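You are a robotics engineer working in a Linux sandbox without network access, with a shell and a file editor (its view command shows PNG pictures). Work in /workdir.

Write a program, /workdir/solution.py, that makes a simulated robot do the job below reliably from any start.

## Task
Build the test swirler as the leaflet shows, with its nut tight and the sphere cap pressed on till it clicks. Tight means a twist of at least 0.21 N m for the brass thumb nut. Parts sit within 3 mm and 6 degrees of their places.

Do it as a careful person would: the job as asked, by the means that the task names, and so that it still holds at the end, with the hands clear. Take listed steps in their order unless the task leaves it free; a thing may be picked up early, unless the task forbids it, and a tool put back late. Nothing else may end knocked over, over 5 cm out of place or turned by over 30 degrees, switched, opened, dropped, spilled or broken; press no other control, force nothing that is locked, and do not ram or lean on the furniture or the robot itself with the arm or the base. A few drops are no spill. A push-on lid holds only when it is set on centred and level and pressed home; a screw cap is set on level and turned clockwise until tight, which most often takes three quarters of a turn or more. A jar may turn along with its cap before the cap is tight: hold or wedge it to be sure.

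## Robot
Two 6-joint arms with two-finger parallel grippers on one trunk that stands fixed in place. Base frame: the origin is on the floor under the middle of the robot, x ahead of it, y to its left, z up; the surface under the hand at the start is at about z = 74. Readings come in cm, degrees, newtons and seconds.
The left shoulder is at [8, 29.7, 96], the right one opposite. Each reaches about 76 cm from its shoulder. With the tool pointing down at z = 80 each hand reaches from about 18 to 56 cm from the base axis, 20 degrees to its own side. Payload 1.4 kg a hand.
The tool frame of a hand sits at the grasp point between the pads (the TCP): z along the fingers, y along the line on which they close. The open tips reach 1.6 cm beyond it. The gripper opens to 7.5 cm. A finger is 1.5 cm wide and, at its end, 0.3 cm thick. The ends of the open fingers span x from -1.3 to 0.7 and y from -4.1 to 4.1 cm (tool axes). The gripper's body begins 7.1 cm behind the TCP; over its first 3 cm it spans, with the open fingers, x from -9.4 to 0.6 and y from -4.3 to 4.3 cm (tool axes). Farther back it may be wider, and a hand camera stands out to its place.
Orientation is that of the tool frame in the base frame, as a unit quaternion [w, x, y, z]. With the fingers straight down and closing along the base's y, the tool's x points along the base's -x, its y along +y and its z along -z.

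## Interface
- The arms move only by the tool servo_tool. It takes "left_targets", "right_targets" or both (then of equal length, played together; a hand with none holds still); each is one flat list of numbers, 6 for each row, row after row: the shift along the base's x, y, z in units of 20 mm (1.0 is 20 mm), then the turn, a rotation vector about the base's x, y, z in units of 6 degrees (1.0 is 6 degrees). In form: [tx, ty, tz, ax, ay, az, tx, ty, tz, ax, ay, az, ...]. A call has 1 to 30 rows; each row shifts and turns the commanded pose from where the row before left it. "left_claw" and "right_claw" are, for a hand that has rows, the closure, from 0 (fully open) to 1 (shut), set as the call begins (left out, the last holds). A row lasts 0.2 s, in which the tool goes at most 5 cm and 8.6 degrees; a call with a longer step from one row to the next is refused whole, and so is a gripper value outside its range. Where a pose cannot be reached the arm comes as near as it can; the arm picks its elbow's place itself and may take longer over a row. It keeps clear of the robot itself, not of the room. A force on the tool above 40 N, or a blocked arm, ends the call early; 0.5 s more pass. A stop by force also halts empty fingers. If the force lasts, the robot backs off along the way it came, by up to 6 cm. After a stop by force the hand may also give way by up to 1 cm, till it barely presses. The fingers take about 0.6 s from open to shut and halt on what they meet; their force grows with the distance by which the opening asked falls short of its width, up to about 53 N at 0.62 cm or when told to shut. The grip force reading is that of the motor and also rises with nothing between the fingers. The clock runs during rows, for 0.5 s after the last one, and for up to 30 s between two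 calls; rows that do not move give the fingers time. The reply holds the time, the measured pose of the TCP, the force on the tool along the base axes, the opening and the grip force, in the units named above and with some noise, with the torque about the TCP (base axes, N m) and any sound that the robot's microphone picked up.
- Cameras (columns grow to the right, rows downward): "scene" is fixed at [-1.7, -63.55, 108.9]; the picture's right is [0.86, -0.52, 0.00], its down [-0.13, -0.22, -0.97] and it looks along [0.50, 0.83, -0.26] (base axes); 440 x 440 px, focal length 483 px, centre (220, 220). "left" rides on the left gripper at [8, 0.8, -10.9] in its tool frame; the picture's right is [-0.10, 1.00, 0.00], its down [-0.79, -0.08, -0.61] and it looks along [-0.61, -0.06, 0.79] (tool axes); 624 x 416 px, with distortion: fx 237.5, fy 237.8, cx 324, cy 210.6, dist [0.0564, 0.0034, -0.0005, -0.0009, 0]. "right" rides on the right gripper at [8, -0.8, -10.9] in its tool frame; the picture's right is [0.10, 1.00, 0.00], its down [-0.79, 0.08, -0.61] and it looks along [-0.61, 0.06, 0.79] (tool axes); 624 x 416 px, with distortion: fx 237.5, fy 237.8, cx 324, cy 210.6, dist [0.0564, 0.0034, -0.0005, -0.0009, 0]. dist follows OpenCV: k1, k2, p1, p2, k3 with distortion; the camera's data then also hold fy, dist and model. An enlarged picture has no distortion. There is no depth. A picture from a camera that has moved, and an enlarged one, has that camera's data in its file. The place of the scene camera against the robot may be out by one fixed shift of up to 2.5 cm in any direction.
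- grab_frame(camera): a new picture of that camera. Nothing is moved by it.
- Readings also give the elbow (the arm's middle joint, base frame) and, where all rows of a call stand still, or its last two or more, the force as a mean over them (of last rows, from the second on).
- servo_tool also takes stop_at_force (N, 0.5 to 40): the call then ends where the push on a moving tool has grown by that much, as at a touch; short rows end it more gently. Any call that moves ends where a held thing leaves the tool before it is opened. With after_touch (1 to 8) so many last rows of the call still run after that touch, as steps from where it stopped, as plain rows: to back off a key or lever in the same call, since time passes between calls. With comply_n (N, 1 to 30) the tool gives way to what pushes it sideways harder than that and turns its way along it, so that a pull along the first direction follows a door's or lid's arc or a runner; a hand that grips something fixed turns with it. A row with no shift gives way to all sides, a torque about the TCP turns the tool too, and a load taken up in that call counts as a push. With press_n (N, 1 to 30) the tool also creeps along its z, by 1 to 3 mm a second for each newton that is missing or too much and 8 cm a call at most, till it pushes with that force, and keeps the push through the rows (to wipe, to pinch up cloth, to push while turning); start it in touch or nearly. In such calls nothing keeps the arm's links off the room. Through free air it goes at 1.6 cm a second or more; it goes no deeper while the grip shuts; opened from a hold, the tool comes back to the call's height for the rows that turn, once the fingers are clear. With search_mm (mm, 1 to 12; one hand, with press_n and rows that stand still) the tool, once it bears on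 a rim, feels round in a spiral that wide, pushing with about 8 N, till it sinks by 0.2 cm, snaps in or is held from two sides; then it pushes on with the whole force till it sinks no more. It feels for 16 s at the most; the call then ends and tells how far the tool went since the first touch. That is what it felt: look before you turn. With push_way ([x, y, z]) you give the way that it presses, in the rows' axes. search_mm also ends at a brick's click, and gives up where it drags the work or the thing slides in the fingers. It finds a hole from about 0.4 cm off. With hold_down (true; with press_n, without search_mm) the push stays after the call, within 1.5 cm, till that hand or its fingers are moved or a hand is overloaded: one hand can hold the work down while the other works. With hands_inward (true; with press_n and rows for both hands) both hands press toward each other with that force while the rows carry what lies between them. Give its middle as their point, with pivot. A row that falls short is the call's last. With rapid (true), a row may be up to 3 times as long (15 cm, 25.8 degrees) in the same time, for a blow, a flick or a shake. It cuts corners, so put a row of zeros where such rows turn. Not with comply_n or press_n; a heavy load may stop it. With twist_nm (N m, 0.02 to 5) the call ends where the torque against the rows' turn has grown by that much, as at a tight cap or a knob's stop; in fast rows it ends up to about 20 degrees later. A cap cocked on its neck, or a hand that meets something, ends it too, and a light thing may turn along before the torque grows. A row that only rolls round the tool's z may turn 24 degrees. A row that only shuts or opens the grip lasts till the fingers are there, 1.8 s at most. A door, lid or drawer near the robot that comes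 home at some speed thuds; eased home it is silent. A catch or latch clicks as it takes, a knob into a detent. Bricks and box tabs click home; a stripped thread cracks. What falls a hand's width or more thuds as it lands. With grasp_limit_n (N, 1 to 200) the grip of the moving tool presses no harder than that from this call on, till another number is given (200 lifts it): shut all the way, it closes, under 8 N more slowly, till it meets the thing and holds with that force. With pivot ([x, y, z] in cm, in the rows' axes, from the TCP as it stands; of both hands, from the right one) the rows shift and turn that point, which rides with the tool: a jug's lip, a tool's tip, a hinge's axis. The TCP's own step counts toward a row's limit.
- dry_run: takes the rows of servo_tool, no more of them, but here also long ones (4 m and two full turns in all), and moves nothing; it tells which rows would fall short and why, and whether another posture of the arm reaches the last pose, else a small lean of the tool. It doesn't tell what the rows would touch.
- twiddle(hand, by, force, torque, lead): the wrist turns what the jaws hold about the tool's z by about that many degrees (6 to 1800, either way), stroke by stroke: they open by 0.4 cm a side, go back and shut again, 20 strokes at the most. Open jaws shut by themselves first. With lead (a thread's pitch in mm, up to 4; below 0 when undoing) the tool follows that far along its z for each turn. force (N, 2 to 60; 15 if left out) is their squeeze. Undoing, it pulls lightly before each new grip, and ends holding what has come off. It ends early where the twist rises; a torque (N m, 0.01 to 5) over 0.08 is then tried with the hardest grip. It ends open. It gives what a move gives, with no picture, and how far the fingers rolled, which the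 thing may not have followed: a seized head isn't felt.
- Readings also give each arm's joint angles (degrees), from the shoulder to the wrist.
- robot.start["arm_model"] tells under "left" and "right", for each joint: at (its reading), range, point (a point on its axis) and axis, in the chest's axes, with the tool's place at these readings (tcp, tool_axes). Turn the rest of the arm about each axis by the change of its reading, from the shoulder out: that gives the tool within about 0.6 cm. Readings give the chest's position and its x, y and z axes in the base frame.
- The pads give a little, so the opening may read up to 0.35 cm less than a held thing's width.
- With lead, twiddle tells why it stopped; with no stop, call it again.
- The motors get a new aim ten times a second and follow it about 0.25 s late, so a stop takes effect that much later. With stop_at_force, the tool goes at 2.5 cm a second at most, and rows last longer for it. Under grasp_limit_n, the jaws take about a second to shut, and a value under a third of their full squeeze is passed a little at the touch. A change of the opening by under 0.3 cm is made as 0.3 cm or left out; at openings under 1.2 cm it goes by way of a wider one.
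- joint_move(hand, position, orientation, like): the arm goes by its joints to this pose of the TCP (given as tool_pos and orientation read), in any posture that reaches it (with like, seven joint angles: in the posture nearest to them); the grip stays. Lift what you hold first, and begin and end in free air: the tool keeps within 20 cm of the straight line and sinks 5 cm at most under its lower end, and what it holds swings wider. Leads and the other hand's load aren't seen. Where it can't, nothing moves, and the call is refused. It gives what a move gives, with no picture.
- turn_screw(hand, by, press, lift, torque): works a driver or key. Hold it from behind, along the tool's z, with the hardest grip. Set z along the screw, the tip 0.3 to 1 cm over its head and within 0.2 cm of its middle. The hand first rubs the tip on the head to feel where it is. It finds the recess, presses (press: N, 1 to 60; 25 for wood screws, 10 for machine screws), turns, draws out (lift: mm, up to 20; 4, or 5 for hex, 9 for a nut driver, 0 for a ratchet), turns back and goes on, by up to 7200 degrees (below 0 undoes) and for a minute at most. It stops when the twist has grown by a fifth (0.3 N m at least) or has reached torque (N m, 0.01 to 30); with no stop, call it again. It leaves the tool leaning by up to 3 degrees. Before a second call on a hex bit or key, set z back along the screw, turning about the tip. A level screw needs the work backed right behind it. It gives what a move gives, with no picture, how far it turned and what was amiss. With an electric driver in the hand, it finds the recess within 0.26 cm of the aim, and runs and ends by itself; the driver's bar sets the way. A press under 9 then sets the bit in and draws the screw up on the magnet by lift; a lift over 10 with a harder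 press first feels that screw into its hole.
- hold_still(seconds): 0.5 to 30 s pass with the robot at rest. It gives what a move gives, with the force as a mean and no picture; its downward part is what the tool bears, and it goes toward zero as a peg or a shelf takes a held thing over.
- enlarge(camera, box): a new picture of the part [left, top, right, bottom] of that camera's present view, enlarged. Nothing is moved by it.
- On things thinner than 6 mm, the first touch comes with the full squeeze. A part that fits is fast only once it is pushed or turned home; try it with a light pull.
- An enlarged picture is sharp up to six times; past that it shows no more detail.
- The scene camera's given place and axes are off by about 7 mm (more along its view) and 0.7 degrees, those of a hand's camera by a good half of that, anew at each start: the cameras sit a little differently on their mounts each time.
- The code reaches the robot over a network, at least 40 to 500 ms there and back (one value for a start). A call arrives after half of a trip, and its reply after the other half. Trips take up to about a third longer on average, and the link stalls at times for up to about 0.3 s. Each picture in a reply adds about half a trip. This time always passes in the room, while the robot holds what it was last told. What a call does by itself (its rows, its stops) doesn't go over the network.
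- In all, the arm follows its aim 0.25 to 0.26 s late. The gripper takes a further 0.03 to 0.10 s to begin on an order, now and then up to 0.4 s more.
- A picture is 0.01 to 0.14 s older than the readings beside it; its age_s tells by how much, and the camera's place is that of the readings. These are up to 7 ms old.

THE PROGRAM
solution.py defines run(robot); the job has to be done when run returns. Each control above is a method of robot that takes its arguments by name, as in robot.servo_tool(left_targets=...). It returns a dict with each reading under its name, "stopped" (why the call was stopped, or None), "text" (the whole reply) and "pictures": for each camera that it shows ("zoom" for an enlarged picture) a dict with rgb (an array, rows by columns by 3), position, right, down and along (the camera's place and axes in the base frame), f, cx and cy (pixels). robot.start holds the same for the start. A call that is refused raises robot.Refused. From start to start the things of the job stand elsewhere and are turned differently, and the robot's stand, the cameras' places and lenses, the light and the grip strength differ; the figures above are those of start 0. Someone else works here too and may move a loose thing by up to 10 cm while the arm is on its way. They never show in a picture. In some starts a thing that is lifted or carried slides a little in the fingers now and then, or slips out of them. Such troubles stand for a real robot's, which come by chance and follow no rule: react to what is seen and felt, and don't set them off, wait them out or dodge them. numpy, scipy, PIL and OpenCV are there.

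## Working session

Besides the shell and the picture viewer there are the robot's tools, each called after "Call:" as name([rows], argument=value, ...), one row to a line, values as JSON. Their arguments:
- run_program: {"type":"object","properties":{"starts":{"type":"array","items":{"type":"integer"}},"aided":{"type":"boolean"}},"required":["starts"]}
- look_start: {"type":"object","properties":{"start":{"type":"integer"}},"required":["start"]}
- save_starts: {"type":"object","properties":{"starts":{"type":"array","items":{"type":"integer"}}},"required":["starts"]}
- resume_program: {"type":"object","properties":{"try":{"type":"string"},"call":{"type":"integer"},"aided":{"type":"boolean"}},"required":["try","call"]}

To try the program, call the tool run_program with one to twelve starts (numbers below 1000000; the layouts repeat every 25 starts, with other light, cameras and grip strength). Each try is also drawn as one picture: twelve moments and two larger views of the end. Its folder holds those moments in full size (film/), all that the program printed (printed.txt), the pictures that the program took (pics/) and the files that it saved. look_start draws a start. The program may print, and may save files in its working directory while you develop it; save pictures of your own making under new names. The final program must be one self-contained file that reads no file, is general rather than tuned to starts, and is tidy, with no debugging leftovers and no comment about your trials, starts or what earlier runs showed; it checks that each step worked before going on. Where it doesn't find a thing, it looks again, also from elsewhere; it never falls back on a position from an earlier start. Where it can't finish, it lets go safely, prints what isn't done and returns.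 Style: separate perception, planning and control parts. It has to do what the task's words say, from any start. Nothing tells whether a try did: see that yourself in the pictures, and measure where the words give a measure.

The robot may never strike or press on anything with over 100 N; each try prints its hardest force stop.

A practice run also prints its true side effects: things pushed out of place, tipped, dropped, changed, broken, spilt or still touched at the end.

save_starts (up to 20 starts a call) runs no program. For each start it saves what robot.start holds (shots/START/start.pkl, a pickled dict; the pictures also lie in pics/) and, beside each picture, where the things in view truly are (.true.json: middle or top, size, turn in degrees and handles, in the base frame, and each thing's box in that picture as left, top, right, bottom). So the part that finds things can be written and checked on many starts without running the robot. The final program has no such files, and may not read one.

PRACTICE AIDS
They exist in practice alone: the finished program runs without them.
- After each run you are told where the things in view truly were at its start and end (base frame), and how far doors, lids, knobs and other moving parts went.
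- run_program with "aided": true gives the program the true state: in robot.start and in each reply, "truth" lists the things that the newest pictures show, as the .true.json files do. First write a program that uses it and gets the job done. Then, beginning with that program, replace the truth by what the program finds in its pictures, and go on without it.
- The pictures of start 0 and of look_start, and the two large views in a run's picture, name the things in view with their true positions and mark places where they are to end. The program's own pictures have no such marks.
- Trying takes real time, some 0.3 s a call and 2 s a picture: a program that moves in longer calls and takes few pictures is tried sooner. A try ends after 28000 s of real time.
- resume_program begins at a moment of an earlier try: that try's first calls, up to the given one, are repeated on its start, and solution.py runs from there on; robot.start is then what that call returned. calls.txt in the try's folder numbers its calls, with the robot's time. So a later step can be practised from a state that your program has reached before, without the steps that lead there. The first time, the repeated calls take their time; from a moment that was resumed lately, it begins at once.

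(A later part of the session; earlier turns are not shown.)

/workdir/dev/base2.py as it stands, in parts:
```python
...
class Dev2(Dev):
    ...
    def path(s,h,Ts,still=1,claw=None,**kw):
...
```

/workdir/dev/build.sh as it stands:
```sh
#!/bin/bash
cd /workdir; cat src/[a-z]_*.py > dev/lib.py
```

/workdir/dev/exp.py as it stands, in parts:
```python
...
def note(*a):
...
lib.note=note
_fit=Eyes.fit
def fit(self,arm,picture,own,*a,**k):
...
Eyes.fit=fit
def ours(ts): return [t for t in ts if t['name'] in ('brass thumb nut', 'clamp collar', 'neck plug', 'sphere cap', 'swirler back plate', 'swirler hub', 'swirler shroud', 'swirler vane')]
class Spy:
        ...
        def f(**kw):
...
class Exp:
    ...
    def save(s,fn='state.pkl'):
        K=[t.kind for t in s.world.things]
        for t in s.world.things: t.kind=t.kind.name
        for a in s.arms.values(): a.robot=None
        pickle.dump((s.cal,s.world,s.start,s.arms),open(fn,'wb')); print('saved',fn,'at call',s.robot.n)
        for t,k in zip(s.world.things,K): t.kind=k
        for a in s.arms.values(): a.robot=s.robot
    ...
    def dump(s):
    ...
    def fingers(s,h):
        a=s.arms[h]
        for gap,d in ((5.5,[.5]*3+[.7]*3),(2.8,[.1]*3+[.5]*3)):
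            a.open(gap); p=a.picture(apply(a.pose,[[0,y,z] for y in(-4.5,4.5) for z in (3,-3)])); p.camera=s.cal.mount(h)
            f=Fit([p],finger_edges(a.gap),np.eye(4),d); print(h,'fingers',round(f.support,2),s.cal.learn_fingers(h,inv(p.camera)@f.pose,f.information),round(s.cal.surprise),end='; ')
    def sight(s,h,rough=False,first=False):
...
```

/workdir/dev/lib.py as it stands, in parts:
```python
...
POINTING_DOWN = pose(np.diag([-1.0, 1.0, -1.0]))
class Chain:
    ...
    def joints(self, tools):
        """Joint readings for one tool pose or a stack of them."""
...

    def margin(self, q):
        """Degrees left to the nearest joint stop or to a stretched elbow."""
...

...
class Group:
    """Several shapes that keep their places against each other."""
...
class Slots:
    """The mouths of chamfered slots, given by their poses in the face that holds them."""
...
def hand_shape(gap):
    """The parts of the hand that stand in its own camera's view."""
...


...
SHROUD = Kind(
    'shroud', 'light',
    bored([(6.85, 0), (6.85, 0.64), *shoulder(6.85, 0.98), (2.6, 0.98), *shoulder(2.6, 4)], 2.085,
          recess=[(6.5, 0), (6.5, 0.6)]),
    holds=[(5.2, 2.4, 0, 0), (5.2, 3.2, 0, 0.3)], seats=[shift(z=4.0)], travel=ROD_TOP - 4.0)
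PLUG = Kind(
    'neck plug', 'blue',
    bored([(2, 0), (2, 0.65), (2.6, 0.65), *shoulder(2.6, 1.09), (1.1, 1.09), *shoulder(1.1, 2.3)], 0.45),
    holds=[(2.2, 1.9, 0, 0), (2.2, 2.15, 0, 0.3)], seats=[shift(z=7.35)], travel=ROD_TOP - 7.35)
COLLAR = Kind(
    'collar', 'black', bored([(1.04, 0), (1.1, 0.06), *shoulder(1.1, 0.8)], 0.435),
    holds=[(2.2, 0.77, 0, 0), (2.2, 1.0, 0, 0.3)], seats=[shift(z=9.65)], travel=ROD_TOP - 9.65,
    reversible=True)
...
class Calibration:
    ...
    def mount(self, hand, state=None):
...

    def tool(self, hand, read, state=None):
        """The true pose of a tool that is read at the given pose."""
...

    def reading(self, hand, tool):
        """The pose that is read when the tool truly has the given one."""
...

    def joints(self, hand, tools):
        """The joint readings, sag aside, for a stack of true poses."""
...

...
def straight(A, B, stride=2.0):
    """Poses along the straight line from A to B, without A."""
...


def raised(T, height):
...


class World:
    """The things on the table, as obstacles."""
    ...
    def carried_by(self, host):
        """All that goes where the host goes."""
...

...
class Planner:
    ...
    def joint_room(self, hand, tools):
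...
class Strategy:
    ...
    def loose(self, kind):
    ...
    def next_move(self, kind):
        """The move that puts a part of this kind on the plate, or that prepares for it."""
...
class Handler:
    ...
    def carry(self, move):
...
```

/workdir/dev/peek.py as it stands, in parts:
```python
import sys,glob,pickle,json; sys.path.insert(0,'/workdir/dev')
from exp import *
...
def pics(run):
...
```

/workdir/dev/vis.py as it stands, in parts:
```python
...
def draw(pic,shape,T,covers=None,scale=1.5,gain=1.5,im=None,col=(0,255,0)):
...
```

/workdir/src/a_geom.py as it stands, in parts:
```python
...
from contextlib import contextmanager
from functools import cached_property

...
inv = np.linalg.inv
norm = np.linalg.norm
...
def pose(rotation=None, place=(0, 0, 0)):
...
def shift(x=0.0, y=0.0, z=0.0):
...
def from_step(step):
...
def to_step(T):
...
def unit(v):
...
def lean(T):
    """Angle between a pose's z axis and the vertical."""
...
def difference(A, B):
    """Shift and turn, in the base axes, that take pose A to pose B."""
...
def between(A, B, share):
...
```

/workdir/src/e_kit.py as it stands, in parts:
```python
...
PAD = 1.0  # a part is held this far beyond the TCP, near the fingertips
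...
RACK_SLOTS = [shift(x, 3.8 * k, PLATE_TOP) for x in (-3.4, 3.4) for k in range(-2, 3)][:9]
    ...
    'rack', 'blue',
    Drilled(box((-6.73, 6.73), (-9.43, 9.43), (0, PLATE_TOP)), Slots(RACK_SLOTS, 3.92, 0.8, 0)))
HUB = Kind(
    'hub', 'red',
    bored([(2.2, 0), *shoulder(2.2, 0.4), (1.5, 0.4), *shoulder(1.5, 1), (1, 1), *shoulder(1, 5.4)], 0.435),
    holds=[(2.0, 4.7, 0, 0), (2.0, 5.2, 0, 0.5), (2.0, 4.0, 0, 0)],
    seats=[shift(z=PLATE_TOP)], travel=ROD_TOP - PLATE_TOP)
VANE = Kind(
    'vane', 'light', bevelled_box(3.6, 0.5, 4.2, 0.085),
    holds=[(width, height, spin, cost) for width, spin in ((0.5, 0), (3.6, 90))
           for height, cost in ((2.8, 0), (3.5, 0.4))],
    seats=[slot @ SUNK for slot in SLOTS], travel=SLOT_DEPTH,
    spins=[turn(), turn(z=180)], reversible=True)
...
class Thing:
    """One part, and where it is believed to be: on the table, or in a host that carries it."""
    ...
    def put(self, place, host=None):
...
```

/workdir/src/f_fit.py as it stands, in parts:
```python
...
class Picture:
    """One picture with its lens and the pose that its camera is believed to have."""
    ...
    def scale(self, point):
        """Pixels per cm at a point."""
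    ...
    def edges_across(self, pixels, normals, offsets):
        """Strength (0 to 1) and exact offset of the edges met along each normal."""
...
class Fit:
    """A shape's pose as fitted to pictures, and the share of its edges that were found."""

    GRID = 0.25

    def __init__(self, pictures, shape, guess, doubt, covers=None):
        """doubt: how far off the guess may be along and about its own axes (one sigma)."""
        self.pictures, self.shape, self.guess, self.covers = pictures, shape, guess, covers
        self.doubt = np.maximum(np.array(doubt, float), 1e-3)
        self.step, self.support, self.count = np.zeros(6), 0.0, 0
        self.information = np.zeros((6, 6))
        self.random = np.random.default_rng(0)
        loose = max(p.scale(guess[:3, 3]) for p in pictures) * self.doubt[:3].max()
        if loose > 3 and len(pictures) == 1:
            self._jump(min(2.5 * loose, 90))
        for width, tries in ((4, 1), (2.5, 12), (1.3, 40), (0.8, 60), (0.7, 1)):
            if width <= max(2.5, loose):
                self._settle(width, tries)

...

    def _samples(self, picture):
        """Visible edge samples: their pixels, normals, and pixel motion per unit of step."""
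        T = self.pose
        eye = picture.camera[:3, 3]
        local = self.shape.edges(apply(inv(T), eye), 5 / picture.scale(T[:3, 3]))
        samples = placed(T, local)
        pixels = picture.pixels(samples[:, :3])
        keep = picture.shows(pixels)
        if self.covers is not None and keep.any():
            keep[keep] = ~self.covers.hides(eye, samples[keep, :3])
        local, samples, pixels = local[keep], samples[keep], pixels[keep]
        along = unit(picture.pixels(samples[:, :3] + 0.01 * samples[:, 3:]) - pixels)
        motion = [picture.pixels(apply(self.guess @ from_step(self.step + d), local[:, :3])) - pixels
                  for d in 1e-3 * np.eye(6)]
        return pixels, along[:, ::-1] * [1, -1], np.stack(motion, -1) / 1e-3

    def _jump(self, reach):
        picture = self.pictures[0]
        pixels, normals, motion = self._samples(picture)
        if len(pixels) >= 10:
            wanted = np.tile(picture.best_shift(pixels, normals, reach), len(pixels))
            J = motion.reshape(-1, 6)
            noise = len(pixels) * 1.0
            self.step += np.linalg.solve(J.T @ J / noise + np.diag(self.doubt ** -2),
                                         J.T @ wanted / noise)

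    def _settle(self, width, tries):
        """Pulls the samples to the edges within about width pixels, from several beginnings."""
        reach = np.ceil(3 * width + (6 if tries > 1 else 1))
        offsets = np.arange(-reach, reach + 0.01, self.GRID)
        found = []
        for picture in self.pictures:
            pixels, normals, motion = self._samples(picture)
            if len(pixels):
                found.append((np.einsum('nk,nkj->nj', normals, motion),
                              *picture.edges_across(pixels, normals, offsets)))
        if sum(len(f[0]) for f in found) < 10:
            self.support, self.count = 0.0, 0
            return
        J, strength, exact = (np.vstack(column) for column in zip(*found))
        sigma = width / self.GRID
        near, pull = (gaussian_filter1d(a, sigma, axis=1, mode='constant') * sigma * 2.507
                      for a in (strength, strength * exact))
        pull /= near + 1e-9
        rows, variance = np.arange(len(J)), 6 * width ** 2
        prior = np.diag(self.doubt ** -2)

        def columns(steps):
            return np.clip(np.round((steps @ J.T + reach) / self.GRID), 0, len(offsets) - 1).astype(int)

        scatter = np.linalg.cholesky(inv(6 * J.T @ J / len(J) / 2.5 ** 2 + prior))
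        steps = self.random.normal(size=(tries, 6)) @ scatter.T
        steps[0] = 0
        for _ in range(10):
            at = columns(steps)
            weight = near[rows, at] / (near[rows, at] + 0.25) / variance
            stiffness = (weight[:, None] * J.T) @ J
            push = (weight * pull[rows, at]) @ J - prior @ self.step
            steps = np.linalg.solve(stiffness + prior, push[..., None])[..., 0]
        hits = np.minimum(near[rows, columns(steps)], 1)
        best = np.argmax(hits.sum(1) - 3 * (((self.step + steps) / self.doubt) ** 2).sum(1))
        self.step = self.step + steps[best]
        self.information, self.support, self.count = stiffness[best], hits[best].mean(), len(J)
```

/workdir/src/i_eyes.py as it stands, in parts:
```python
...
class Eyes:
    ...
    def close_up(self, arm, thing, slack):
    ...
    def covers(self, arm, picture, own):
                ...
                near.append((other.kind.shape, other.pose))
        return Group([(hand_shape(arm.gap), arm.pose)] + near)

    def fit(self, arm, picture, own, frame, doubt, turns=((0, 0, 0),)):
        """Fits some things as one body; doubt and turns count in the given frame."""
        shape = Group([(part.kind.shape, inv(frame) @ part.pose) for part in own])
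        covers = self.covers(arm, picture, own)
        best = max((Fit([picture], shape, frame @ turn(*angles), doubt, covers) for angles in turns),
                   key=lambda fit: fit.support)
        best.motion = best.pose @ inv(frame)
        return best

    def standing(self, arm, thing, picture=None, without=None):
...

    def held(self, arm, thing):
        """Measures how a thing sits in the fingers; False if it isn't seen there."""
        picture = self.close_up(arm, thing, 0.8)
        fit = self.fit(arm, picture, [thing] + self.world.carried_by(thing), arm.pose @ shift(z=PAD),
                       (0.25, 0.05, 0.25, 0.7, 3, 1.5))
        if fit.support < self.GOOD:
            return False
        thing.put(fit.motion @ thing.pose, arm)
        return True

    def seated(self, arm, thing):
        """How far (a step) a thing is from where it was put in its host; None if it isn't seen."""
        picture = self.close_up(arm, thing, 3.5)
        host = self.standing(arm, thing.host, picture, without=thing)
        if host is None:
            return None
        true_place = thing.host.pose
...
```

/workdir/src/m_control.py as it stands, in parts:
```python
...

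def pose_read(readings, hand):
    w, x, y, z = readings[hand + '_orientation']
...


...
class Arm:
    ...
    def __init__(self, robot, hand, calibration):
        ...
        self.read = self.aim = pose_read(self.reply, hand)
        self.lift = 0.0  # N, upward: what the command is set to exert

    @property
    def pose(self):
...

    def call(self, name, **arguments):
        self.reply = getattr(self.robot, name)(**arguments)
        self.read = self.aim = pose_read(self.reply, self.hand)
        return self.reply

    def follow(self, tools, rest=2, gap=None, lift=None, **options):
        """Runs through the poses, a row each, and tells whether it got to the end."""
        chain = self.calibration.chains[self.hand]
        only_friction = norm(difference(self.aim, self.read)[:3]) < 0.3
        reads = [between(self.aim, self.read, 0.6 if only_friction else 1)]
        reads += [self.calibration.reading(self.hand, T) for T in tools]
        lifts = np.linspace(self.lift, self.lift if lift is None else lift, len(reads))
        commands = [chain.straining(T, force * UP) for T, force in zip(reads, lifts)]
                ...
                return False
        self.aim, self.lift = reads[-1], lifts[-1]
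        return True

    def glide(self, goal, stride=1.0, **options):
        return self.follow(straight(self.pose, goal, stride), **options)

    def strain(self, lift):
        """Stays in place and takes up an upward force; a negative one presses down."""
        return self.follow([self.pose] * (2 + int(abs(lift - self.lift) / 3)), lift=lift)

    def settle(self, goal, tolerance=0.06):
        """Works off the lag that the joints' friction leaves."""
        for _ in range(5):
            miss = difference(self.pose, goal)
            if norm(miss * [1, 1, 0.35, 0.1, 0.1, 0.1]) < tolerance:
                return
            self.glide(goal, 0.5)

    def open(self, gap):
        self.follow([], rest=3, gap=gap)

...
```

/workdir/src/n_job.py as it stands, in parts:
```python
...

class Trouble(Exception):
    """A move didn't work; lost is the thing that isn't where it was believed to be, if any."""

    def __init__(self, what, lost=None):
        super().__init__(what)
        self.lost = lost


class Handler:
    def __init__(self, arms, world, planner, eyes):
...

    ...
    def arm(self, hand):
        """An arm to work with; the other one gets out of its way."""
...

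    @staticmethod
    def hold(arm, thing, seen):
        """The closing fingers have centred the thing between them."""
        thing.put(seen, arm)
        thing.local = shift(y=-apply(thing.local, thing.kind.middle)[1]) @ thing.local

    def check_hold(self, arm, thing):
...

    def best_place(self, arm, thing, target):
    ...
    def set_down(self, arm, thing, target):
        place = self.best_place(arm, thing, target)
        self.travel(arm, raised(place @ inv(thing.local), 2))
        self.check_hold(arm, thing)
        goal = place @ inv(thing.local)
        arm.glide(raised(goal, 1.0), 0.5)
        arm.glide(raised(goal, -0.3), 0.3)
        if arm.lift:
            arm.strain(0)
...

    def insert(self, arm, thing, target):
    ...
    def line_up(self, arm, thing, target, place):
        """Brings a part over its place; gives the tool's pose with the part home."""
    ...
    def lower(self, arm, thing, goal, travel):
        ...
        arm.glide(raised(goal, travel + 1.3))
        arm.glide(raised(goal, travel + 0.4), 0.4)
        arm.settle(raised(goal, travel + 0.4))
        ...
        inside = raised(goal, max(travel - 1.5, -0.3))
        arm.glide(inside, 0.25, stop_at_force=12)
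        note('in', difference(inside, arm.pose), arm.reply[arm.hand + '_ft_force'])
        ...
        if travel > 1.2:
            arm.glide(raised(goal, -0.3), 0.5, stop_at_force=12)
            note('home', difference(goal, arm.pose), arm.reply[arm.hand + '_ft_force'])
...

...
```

View /tmp/a.png

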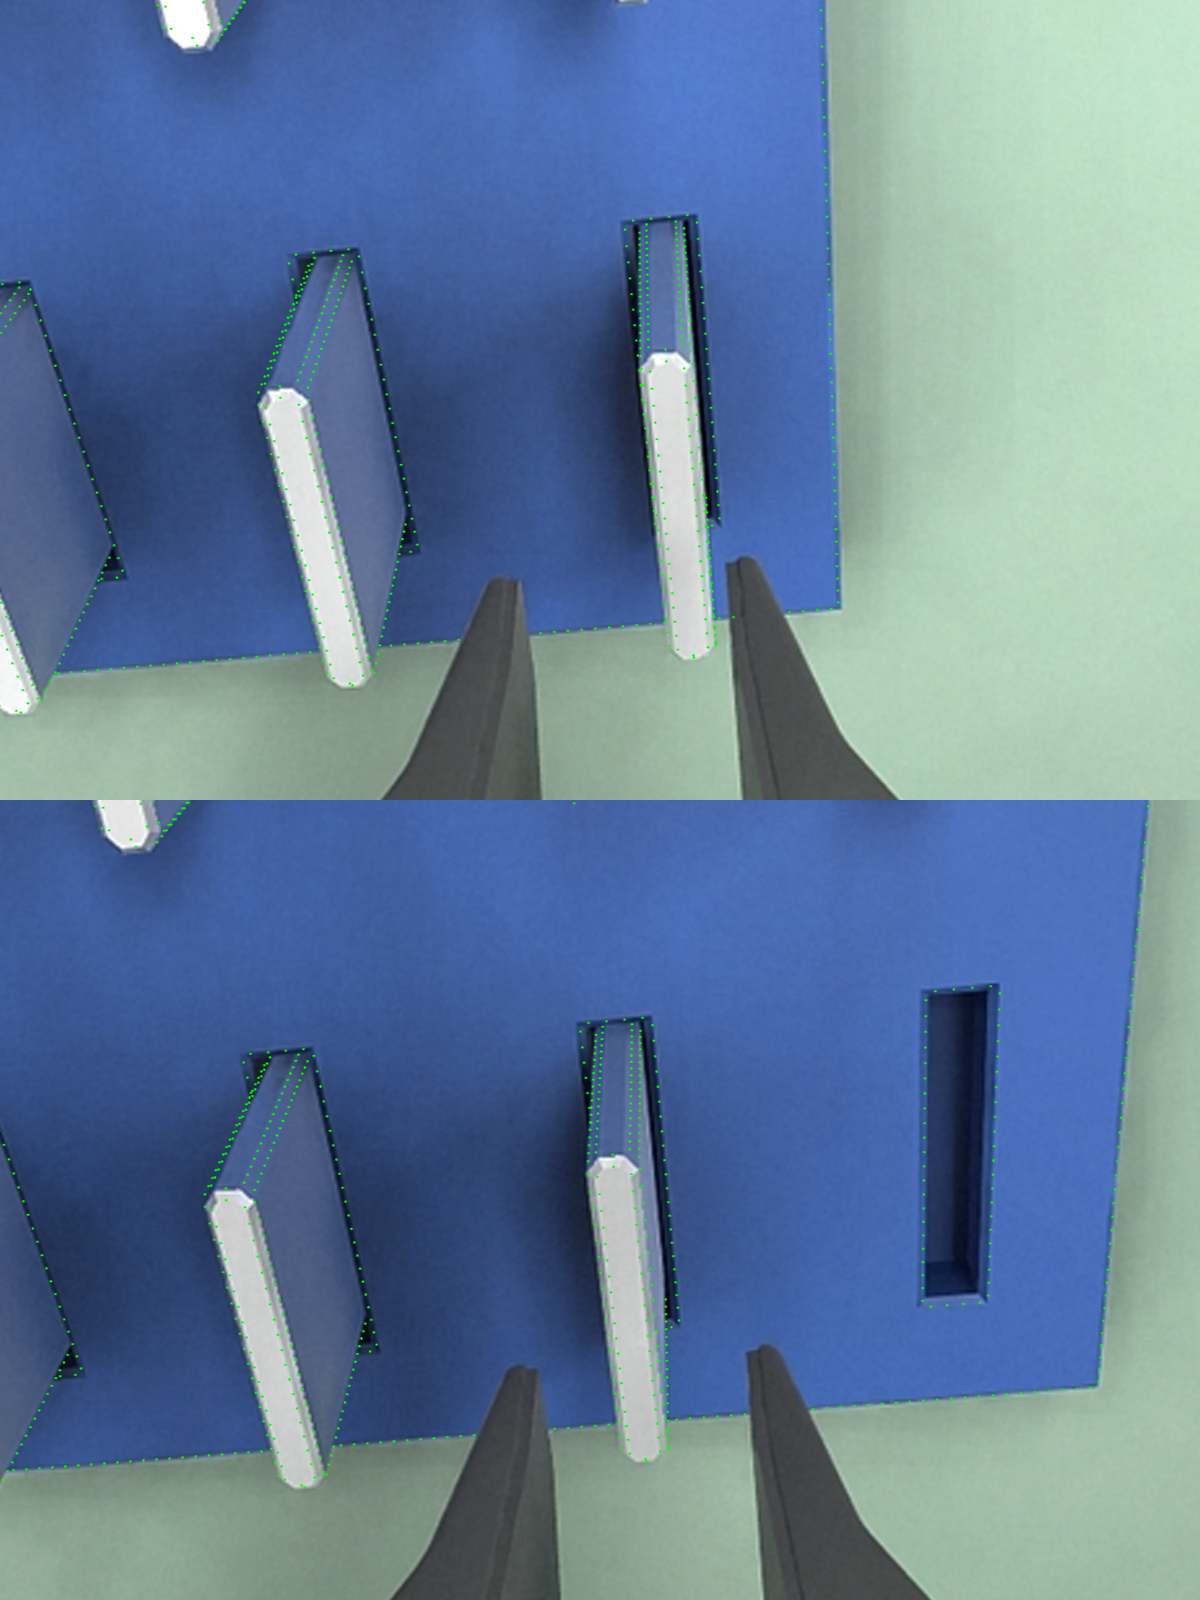

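```bash
cd /workdir; python3 - <<'E'
p='/workdir/src/f_fit.py'; s=open(p).read()
s=s.replace('''    GRID = 0.25

''','''    GRID = 0.25
    STAGES = ((4, 1), (2.5, 12), (1.3, 40), (0.8, 60), (0.7, 1))  # width in pixels, tries
    SHARPNESS = 1  # a higher one gives faint edges less weight

''')
s=s.replace("for width, tries in ((4, 1), (2.5, 12), (1.3, 40), (0.8, 60), (0.7, 1)):","for width, tries in self.STAGES:")
s=s.replace('''    def _settle(self, width, tries):
        """Pulls the samples to the edges within about width pixels, from several beginnings."""
        reach = np.ceil(3 * width + (6 if tries > 1 else 1))
        offsets = np.arange(-reach, reach + 0.01, self.GRID)
        found = []
        for picture in self.pictures:
            pixels, normals, motion = self._samples(picture)
            if len(pixels):
                found.append((np.einsum('nk,nkj->nj', normals, motion),
                              *picture.edges_across(pixels, normals, offsets)))
        if sum(len(f[0]) for f in found) < 10:
            self.support, self.count = 0.0, 0
            return
        J, strength, exact = (np.vstack(column) for column in zip(*found))
        sigma = width / self.GRID
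        near, pull = (gaussian_filter1d(a, sigma, axis=1, mode='constant') * sigma * 2.507
                      for a in (strength, strength * exact))
        pull /= near + 1e-9
        rows, variance = np.arange(len(J)), 6 * width ** 2
        prior = np.diag(self.doubt ** -2)

        def columns(steps):
            return np.clip(np.round((steps @ J.T + reach) / self.GRID), 0, len(offsets) - 1).astype(int)

''','''    def _survey(self, width, reach, most=None):
        """Along each sample's normal: how much edge lies within about width pixels, and where."""
        pixels, normals, motion = self._samples()
        if len(pixels) < 8:
            return None
        few = slice(None, None, 1 + len(pixels) // most if most else 1)
        offsets = np.arange(-reach, reach + 0.01, self.GRID)
        strength, exact = self.picture.edges_across(pixels[few], normals[few], offsets)
        strength, sigma = strength ** self.SHARPNESS, width / self.GRID
        near, pull = (gaussian_filter1d(a, sigma, axis=1, mode='constant') * sigma * 2.507
                      for a in (strength, strength * exact))
        J = np.einsum('nk,nkj->nj', normals, motion)[few]

        def lookup(table, steps):
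            columns = np.clip(np.round((steps @ J.T + reach) / self.GRID), 0, len(offsets) - 1)
            return table[np.arange(len(J)), columns.astype(int)]

        return J, partial(lookup, near), partial(lookup, pull / (near + 1e-9))

    def _settle(self, width, tries):
        """Pulls the samples to the edges within about width pixels, from several beginnings."""
        survey = self._survey(width, np.ceil(3 * width + (6 if tries > 1 else 1)))
        if survey is None:
            self.support, self.count = 0.0, 0
            return
        J, near, pull = survey
        variance, prior = 6 * width ** 2, np.diag(self.doubt ** -2)
''')
s=s.replace('''            at = columns(steps)
            weight = near[rows, at] / (near[rows, at] + 0.25) / variance
''','''            weight = (1 - 0.25 / (near(steps) + 0.25)) / variance
''')
s=s.replace("(weight * pull[rows, at]) @ J","(weight * pull(steps)) @ J").replace("np.minimum(near[rows, columns(steps)], 1)","np.minimum(near(steps), 1)")
s=s.replace("def __init__(self, pictures, shape, guess, doubt, covers=None):","def __init__(self, picture, shape, guess, doubt, covers=None):")
s=s.replace("self.pictures, self.shape, self.guess, self.covers = pictures,","self.picture, self.shape, self.guess, self.covers = picture,")
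s=s.replace("loose = max(p.scale(guess[:3, 3]) for p in pictures) *","loose = picture.scale(guess[:3, 3]) *").replace("if loose > 3 and len(pictures) == 1:","if loose > 3 and self.STAGES is Fit.STAGES:")
s=s.replace('''    def _samples(self, picture):''','''    def _samples(self):''').replace("        T = self.pose\n        eye =","        picture, T = self.picture, self.pose\n        eye =")
s=s.replace('''        picture = self.pictures[0]
        pixels, normals, motion = self._samples(picture)
''','''        pixels, normals, motion = self._samples()
''').replace("np.tile(picture.best_shift","np.tile(self.picture.best_shift")
s=s.rstrip('\n')+'''


class SlideFit(Fit):
    """A fit of a part between the pads, by only those edges that move when it slides."""

    STAGES = ((2.5, 1), (1.3, 10), (0.8, 1))
    SHARPNESS = 3
    SLIDES = np.array([(x, 0, z, 0, tip, 0) for x in np.arange(-0.8, 0.81, 0.04)
                       for z in np.arange(-0.6, 1.21, 0.06) for tip in range(-14, 15)])
    USUAL = np.array([0.35, 1, 0.4, 9, 5, 9])

    def __init__(self, picture, shape, guess, covers):
        super().__init__(picture, shape, guess, (0.15, 0, 0.15, 0, 2, 0), covers)

    def _samples(self):
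        pixels, normals, motion = super()._samples()
        telling = abs((normals * unit(motion[..., 0])).sum(1)) > 0.3
        return pixels[telling], normals[telling], motion[telling]

    @classmethod
    def oddness(cls, steps):
        return 0.03 * ((steps / cls.USUAL) ** 2).sum(-1)

    def other_guesses(self, count=4):
        """The poses, well apart, to which the part has most likely slid."""
        survey = self._survey(2.0, 90, 150)
        if survey is None:
            return []
        J, near, _ = survey
        score, guesses = np.minimum(near(self.SLIDES), 1).mean(1) - self.oddness(self.SLIDES), []
        for _ in range(count):
            best = self.SLIDES[np.argmax(score)]
            guesses.append(self.pose @ from_step(best))
            score[abs((self.SLIDES - best) @ J.T).max(1) < 5] = -np.inf
        return guesses


'''
open(p,'w').write(s)
p='/workdir/src/a_geom.py'; s=open(p).read()
s=s.replace("import cached_property","import cached_property, partial")
open(p,'w').write(s)
p='/workdir/src/e_kit.py'; s=open(p).read()
s=s.replace("Slots(RACK_SLOTS, 3.92, 0.8, 0)","Slots(RACK_SLOTS, 3.72, 0.6, 0.1)")
open(p,'w').write(s)
p='/workdir/src/i_eyes.py'; s=open(p).read()
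s=s.replace("Fit([picture],","Fit(picture,").replace("hand_shape(arm.gap)","hand_shape(arm.gap + 0.25)")
a=s.index("    def held(self"); b=s.index("    def seated(self")
s=s[:a]+'''    def held(self, arm, thing):
        """Measures how a thing sits in the fingers; False if it isn't seen there."""
        picture, own = self.close_up(arm, thing, 1.0), [thing] + self.world.carried_by(thing)
        frame = arm.pose @ shift(z=PAD)
        shape, covers = self.body(own, frame), self.covers(arm, picture, own)
        fits = [SlideFit(picture, shape, frame, covers)]
        fits += [SlideFit(picture, shape, guess, covers) for guess in fits[0].other_guesses()]
        slid = max(fits, key=lambda fit: fit.support - fit.oddness(to_step(inv(frame) @ fit.pose)))
        fit = Fit(picture, shape, slid.pose, (0, 0.04, 0, 0.5, 0, 0.5), covers)
        shown(picture, fit, 'held ' + thing.kind.name, slid.support, to_step(inv(frame) @ fit.pose))
        if min(fit.support, slid.support) < self.GOOD:
            return False
        thing.put(fit.pose @ inv(frame) @ thing.pose, arm)
        return True

'''+s[b:]
s=s.replace('''    def fit(self, arm''','''    @staticmethod
    def body(things, frame):
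        return Group([(thing.kind.shape, inv(frame) @ thing.pose) for thing in things])

    def fit(self, arm''')
s=s.replace('''        shape = Group([(part.kind.shape, inv(frame) @ part.pose) for part in own])
        covers = self.covers(arm, picture, own)
''','''        shape, covers = self.body(own, frame), self.covers(arm, picture, own)
''')
s=s.replace("        return best\n","        shown(picture, best, own[0].kind.name, best.step)\n        return best\n")
open(p,'w').write(s)

p='/workdir/src/m_control.py'; s=open(p).read()
s=s.replace('''        self.lift = 0.0  # N, upward: what the command is set to exert
''','''        self.lift = 0.0  # N, upward: what the command is set to exert
        self.touching = False  # whether the tool may be held off its aim by what it touches
''')
s=s.replace('''        self.read = self.aim = pose_read(self.reply, self.hand)
        return self.reply
''','''        self.read = self.aim = pose_read(self.reply, self.hand)
        return self.reply
''')
s=s.replace("lift=None, **options):\n        \"\"\"Runs","lift=None, touching=False, **options):\n        \"\"\"Runs")
s=s.replace('''        reads = [between(self.aim, self.read, 0.6 if only_friction else 1)]
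        reads += [self.calibration.reading(self.hand, T) for T in tools]
''','''        if tools and (self.joint_room(tools) < -2).any():
            raise Trouble('a pose is out of reach of the %s arm' % self.hand)
        reads = [between(self.aim, self.read, 0 if self.touching else 0.6 if only_friction else 1)]
        reads += [self.calibration.reading(self.hand, T) for T in tools]
''')
s=s.replace("                self.lift = 0.0\n","                self.lift, self.touching = 0.0, False\n")
s=s.replace("        self.aim, self.lift = reads[-1], lifts[-1]\n","        self.aim, self.lift, self.touching = reads[-1], lifts[-1], touching\n")
s=s.replace('''        return self.follow(straight(self.pose, goal, stride), **options)
''','''        begin = self.calibration.tool(self.hand, self.aim) if self.touching else self.pose
        return self.follow(straight(begin, goal, stride), **options)
''')
s=s.replace('''    def call(self, name''','''    def joint_room(self, tools):
        return self.calibration.chains[self.hand].margin(self.calibration.joints(self.hand, np.array(tools)))

    def call(self, name''')
s=s.replace('''        return self.follow([self.pose] * (2 + int(abs(lift - self.lift) / 3)), lift=lift)
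''','''        here = self.calibration.tool(self.hand, self.aim) if self.touching else self.pose
        return self.follow([here] * (2 + int(abs(lift - self.lift) / 3)), lift=lift, touching=self.touching)
''')
a=s.index("    def settle("); b=s.index("    def open(")
s=s[:a]+'''    def settle(self, goal, tolerance=0.06):
        """Works off the sideways lag that the joints' friction leaves."""
        for _ in range(4):
            miss = difference(self.pose, goal)
            if norm(miss * [1, 1, 0, 0.1, 0.1, 0.1]) < tolerance:
                return
            self.glide(raised(goal, -miss[2]), 0.5)

'''+s[b:]
s=s.replace("rest=3, gap=gap)","rest=3, gap=gap, touching=self.touching)")
s=s.replace('''def pose_read(''','''class Trouble(Exception):
    """A move didn't work; lost is the thing that isn't where it was believed to be, if any."""

    def __init__(self, what, lost=None):
        super().__init__(what)
        self.lost = lost


def pose_read(''',1)
open(p,'w').write(s)

p='/workdir/src/n_job.py'; s=open(p).read()
a=s.index("class Trouble"); b=s.index("class Handler"); s=s[:a]+s[b:]
s=s.replace("arm.glide(raised(goal, -0.3), 0.3)","arm.glide(raised(goal, -0.3), 0.3, touching=True)")
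s=s.replace("arm.glide(inside, 0.25, stop_at_force=12)","arm.glide(inside, 0.25, stop_at_force=12, touching=True)")
s=s.replace("arm.glide(raised(goal, -0.3), 0.5, stop_at_force=12)","arm.glide(raised(goal, -0.3), 0.5, stop_at_force=12, touching=True)")
s=s.replace('''        place = self.best_place(arm, thing, target)
        for attempt in range(4):
            goal = self.line_up(arm, thing, target, place)
''','''        self.check_hold(arm, thing)
        for attempt in range(4):
            place = self.best_place(arm, thing, target)
            goal = self.line_up(arm, thing, target, place)
''')
s=s.replace("raised(goal, travel + 0.4)","raised(goal, travel + 0.45)")
open(p,'w').write(s)

p='/workdir/dev/exp.py'; s=open(p).read()
a=s.index("_fit=Eyes.fit"); b=s.index("def ours")
s=s[:a]+'''def shown(picture,f,name,*a):
    import vis,os
    note('  fit',name,f.support,f.count,*a)
    os.makedirs('fits',exist_ok=True)
    im=vis.draw(picture,f.shape,f.pose,f.covers,scale=1,gain=1.3); cv2.putText(im,'%d %s %.2f'%(lib.SPY.n,name,f.support),(4,400),0,.6,(255,255,0),2)
    cv2.imwrite('fits/%04d_%s.jpg'%(lib.SPY.n,name.split()[-1]),im[...,::-1])
lib.shown=shown
'''+s[b:]
s=s.replace("Fit([p],","Fit(p,")
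open(p,'w').write(s)
E
bash dev/build.sh; cat > /tmp/h3.py <<'E'
import sys,time; sys.path.insert(0,'/workdir/dev')
from peek import *
import vis
d=pickle.load(open('runs/011_start8/dump.pkl','rb')); cal=d['cal']; P=pics(11)
def load(n):
    data=json.load(open(P[n].replace('.png','.json'))); data['rgb']=np.array(Image.open(P[n]).convert('RGB'))
    return Picture(data,cal.mount('left'))
class A: pose=np.eye(4)
lib.shown=lambda p,f,n,*a: print(n,round(f.support,2),f.count,*map(fmt,a))
e=Eyes(World(),cal)
for n,k,g,gap in [(n,VANE,VANE.grips[0],.42) for n in (117,154,178,190)]+[(135,VANE,[g for g in VANE.grips if g.width>3][0],3.5),(95,HUB,[g for g in HUB.grips if abs(to_step(inv(POINTING_DOWN)@g.pose)[4]-25)<1][0],1.85)]:
  for off in (np.zeros(6),[.4,0,-.3,0,5,0],[-.3,0,-.5,0,-8,0]):
    a=A(); a.gap=gap; p=load(n); e.close_up=lambda *x:p; t=Thing(k,shift(z=1)@from_step(off)@shift(z=-1)@inv(g.pose),a); t0=time.time(); e.held(a,t); print('   ',n,to_step(shift(z=-1)@t.pose@g.pose@shift(z=1)),round(time.time()-t0,2))
E
python3 /tmp/h3.py | grep '^   '
```

```text
    117 [ 0.236 -0.045  0.056  0.068  0.474 -0.476] 0.21
    117 [ 0.23  -0.045  0.066  0.056  0.477 -0.499] 0.2
    117 [ 0.226 -0.046  0.071  0.061  0.482 -0.495] 0.19
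    154 [ 0.058 -0.062  0.451 -0.269 -2.332  0.177] 0.2
    154 [ 0.4  0.  -0.3  0.   5.   0. ] 0.19
    154 [ 0.064 -0.062  0.442 -0.265 -2.351  0.175] 0.2
    178 [ 0.056 -0.067  0.452 -0.185 -2.844  0.394] 0.18
    178 [ 0.782 -0.017 -0.393  0.236  3.173 -0.098] 0.19
    178 [ 0.053 -0.066  0.455 -0.198 -2.863  0.348] 0.18
    190 [ 0.033 -0.072  0.474  0.008 -3.091  0.337] 0.2
    190 [ 0.815  0.042 -0.436  1.034  3.239  0.548] 0.19
    190 [ 0.042 -0.072  0.46   0.02  -3.121  0.372] 0.21
    135 [-0.084  0.016 -0.135 -0.641 -0.554 -0.057] 0.62
    135 [-0.097  0.011 -0.116 -0.726 -0.496 -0.126] 0.53
    135 [-0.129 -0.001 -0.161  0.239 -3.163  0.471] 0.5
    95 [-0.  0.  0.  0.  0.  0.] 1.04
    95 [ 0.4  0.  -0.3  0.   5.   0. ] 1.06
    95 [-0.3  0.  -0.5  0.  -8.   0. ] 0.99
```

```bash
cd /workdir; python3 - <<'E'
p='/workdir/src/i_eyes.py'; s=open(p).read()
s=s.replace('''        fit = Fit(picture, shape, slid.pose, (0, 0.04, 0, 0.5, 0, 0.5), covers)
''','''        edge_on = thing.kind is VANE and arm.gap < 1
        fit = Fit(picture, shape, slid.pose,
                  (0, 0.04, 0, 0.4, 0, 0.4) if edge_on else (0.04, 0.04, 0.04, 0.4, 1, 0.4), covers)
''')
s=s.replace("if min(fit.support, slid.support) < self.GOOD:","if fit.support < self.GOOD or (edge_on and slid.support < 0.6):")
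open(p,'w').write(s)
E
bash dev/build.sh; python3 /tmp/h3.py | paste - - | cut -c1-160 | sed -n '4,18p'
```

```text
held vane 0.5 475 0.74 [0.06 -0.06 0.45 -0.25 -2.33 0.18]	    154 [ 0.058 -0.063  0.451 -0.253 -2.332  0.184] 0.2
held vane 0.43 474 0.63 [0.25 0.04 0.04 0.27 -2.23 0.29]	    154 [ 0.4  0.  -0.3  0.   5.   0. ] 0.2
held vane 0.51 465 0.73 [0.41 -0.06 0.91 -0.26 5.65 0.17]	    154 [ 0.064 -0.062  0.442 -0.247 -2.351  0.183] 0.19
held vane 0.51 460 0.68 [0.06 -0.07 0.45 -0.19 -2.84 0.37]	    178 [ 0.056 -0.067  0.452 -0.192 -2.844  0.369] 0.2
held vane 0.47 480 0.81 [0.37 -0.02 -0.11 0.22 -1.83 -0.12]	    178 [ 0.782 -0.017 -0.393  0.221  3.173 -0.107] 0.18
held vane 0.51 460 0.68 [0.40 -0.06 0.93 -0.21 5.14 0.35]	    178 [ 0.053 -0.066  0.455 -0.187 -2.863  0.362] 0.19
held vane 0.57 460 0.70 [0.03 -0.07 0.47 0.07 -3.09 0.38]	    190 [ 0.033 -0.073  0.474  0.066 -3.091  0.376] 0.18
held vane 0.48 485 0.69 [0.41 -0.01 -0.15 0.08 -1.76 0.39]	    190 [ 0.815 -0.006 -0.436  0.067  3.239  0.397] 0.19
held vane 0.57 450 0.70 [0.38 -0.07 0.93 0.01 4.88 0.35]	    190 [ 0.042 -0.07   0.46   0.033 -3.121  0.349] 0.18
held vane 0.57 533 0.57 [-0.06 0.02 -0.17 -0.46 -0.71 0.03]	    135 [-0.057  0.023 -0.173 -0.46  -0.709  0.031] 0.59
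held vane 0.57 511 0.59 [-0.49 0.02 0.10 -0.50 -5.67 0.04]	    135 [-0.065  0.021 -0.162 -0.503 -0.67   0.014] 0.5
held vane 0.54 524 0.55 [0.17 -0.01 0.36 0.03 4.68 0.34]	    135 [-0.171 -0.011 -0.111  0.054 -3.317  0.334] 0.5
held hub 0.78 1113 0.38 [0.05 -0.06 -0.08 0.17 0.11 0.08]	    95 [ 0.052 -0.057 -0.075  0.165  0.105  0.077] 1.02
held hub 0.59 1105 0.38 [-0.16 -0.02 -0.14 0.64 -5.55 0.26]	    95 [ 0.264 -0.016 -0.4    0.632 -0.55   0.289] 1.06
held hub 0.78 1106 0.37 [0.42 -0.06 0.38 0.13 8.11 0.13]	    95 [ 0.051 -0.057 -0.073  0.143  0.106  0.124] 0.93
```

```bash
cd /workdir; python3 - <<'E'
p='/workdir/src/f_fit.py'; s=open(p).read()
a=s.index("class SlideFit")
s=s[:a]+'''class GripFit(Fit):
    """A fit of a part between the pads, where it can only slide and tip."""

    STAGES = ((2.5, 1), (1.3, 20), (0.8, 20), (0.7, 1))
    DOUBT = (0.15, 0.05, 0.15, 0.4, 2, 0.4)
    SLIDES = np.array([(x, 0, z, 0, tip, 0) for x in np.arange(-0.8, 0.81, 0.04)
                       for z in np.arange(-0.6, 1.21, 0.06) for tip in range(-14, 15)])
    USUAL = np.array([0.3, 1, 0.5, 9, 5, 9])

    def __init__(self, picture, shape, guess, covers):
        super().__init__(picture, shape, guess, self.DOUBT, covers)

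    @classmethod
    def likelihood(cls, steps):
        return np.exp(-0.04 * ((steps / cls.USUAL) ** 2).sum(-1))

    def other_guesses(self, count=3):
        """The poses, well apart, to which the part has most likely slid."""
        survey = self._survey(2.0, 90, 150)
        if survey is None:
            return []
        J, near, _ = survey
        score, guesses = np.minimum(near(self.SLIDES), 1).mean(1) * self.likelihood(self.SLIDES), []
        for _ in range(count):
            best = self.SLIDES[np.argmax(score)]
            guesses.append(self.pose @ from_step(best))
            score[abs((self.SLIDES - best) @ J.T).max(1) < 5] = 0
        return guesses


class EdgeOnFit(GripFit):
    """For a flat part seen edge on, only its few short cross edges tell how it has slid."""

    DOUBT = (0.15, 0, 0.15, 0, 2, 0)
    SHARPNESS = 3

    def _samples(self):
        pixels, normals, motion = super()._samples()
        across = abs((normals * unit(motion[..., 0])).sum(1)) > 0.3
        return pixels[across], normals[across], motion[across]


'''
open(p,'w').write(s)
p='/workdir/src/i_eyes.py'; s=open(p).read()
a=s.index("        fits = [SlideFit"); b=s.index("        thing.put(fit.pose @ inv(frame)")
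s=s[:a]+'''        method = EdgeOnFit if thing.kind is VANE and arm.gap < 1 else GripFit
        fits = [method(picture, shape, frame, covers)]
        fits += [method(picture, shape, guess, covers) for guess in fits[0].other_guesses()]
        fit = max(fits, key=lambda fit: fit.support * fit.likelihood(to_step(inv(frame) @ fit.pose)))
        if method is EdgeOnFit and fit.support >= self.GOOD:
            fit = Fit(picture, shape, fit.pose, (0, 0.04, 0, 0.4, 0, 0.4), covers)
        shown(picture, fit, 'held ' + thing.kind.name, to_step(inv(frame) @ fit.pose))
        if fit.support < 0.8 * self.GOOD:
            return False
'''+s[b:]
open(p,'w').write(s)
E
bash dev/build.sh; python3 /tmp/h3.py | paste - - | cut -c1-160 | sed -n '1,18p' | awk '{print $3,$11,$12,$13,$14,$15,$16,$17,$18,$19}'
cat > solution.py <<'E'
import sys; sys.path.insert(0,'/workdir/dev')
from exp import *
import traceback,time
def do(e,m):
    tr=m.transfer
    note('==',tr.thing.kind.name,tr.hand,tr.cost,'w',tr.grip.width,'tilt',lean(tr.thing.pose@tr.grip.pose@POINTING_DOWN),'to',m.target.host and m.target.host.kind.name)
    e.H.carry(m)
def run(robot):
    e=Exp(robot,'/workdir/runs/011_start8/s142.pkl')
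    for a in e.arms.values(): a.touching=False
    try:
        for kind in (HUB,VANE,SHROUD,PLUG,COLLAR):
            while e.S.loose(kind):
                t=time.process_time(); m=e.S.next_move(kind); note('planned',time.process_time()-t)
                do(e,m); e.save('s%d.pkl'%e.robot.n)
    except Exception: traceback.print_exc()
    e.dump()
E
sed -i "s/; print('saved',fn,'at call',s.robot.n)//" dev/exp.py
```

```text
0.63 117 [ 0.243 -0.045 0.045 0.067 0.461 -0.472] 0.24
0.64 117 [ 0.237 -0.045 0.054 0.06 0.477 -0.479] 0.21
0.63 117 [ 0.17 -0.049 0.131 0.079 -0.055 -0.548] 0.21
0.5 154 [ 0.066 -0.062 0.438 -0.252 -2.357 0.18 ]
0.43 154 [ 0.531 0.039 -0.09 0.217 1.615 0.251] 0.2
0.5 154 [ 0.062 -0.062 0.444 -0.248 -2.335 0.166] 0.2
0.51 178 [ 0.049 -0.066 0.461 -0.193 -2.827 0.33 ]
0.47 178 [ 0.78 -0.017 -0.391 0.218 3.155 -0.128] 0.2
0.5 178 [ 0.052 -0.064 0.456 -0.182 -2.851 0.302] 0.2
0.56 190 [ 0.026 -0.07 0.482 -0.046 -3.173 0.261] 0.21
0.48 190 [ 0.816 -0.006 -0.437 0.055 3.221 0.417] 0.2
0.57 190 [ 0.039 -0.072 0.462 0.011 -3.145 0.353] 0.2
0.58 135 [-0.172 -0.024 -0.007 0.15 -0.211 0.375] 0.56 
0.59 135 [ 0.042 0.049 -0.315 -0.475 -1.111 0.017] 0.48
0.57 135 [-0.168 -0.023 -0.012 0.164 -0.222 0.376] 0.5 
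0.78 95 [ 0.048 -0.058 -0.069 0.161 0.117 0.075] 1.02
0.78 95 [ 0.048 -0.058 -0.069 0.114 0.114 0.152] 1.08
0.39 95 [-0.492 -0.107 0.528 -0.918 -6.553 -0.425] 0.93 
```

Call:
resume_program(try="011_start8", call=142, aided=true)

```text
start 8: the program ran to its end; ended at 765 s after 289 calls; force stops 0; side effects: none; picture: runs/012_start8/film.png
truly, at the start (base frame, cm): swirler back plate middle [49.9, 7.2, 80.8], turned 87.0 degrees; swirler vane middle [45.6, 31.1, 76.5], turned -95.0 degrees; swirler vane middle [45.1, 24.3, 76.5], turned -95.0 degrees; swirler vane middle [49.4, 30.8, 76.5], turned -95.0 degrees; swirler vane middle [48.9, 24.0, 76.5], turned -95.0 degrees; swirler vane middle [53.2, 30.5, 76.5], turned -95.0 degrees; swirler vane middle [52.6, 23.7, 76.5], turned -95.0 degrees; swirler vane middle [57.0, 30.1, 76.5], turned -95.0 degrees; swirler vane middle [56.4, 23.4, 76.5], turned -95.0 degrees; swirler vane middle [60.8, 29.8, 76.5], turned -95.0 degrees; swirler hub middle [37.9, 31.3, 76.7], turned 37.0 degrees; swirler shroud middle [39.3, -15.8, 76.0], turned 36.0 degrees; neck plug middle [32.6, 17.8, 75.1], turned 135.0 degrees; clamp collar middle [53.3, -9.5, 74.4], turned 34.0 degrees; brass thumb nut middle [31.1, 7.1, 74.7], turned -154.0 degrees; sphere cap middle [37.2, 2.4, 75.0], turned 76.0 degrees
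truly, at the end (base frame, cm): swirler back plate middle [44.2, 12.1, 80.8], turned -149.0 degrees; swirler vane middle [48.8, 13.0, 76.5], turned -139.0 degrees; swirler vane middle [47.2, 15.7, 76.5], turned 81.0 degrees; swirler vane middle [41.1, 15.6, 76.5], turned -18.0 degrees; swirler vane middle [39.6, 12.8, 76.5], turned 21.0 degrees; swirler vane middle [48.4, 9.8, 76.5], turned -178.0 degrees; swirler vane middle [44.1, 16.8, 76.5], turned 122.0 degrees; swirler vane middle [42.7, 7.7, 76.5], turned -78.0 degrees; swirler vane middle [45.9, 7.7, 76.5], turned 142.0 degrees; swirler vane middle [40.2, 9.6, 76.5], turned -119.0 degrees; swirler hub middle [44.2, 12.1, 78.1], turned -28.0 degrees; swirler shroud middle [44.2, 12.1, 80.0], turned 62.0 degrees; neck plug middle [44.2, 12.1, 82.5], turned 92.0 degrees; clamp collar middle [44.2, 12.1, 84.1], turned -104.0 degrees; brass thumb nut middle [31.1, 7.1, 74.7], turned -154.0 degrees; sphere cap middle [37.2, 2.4, 75.0], turned 76.0 degrees
```

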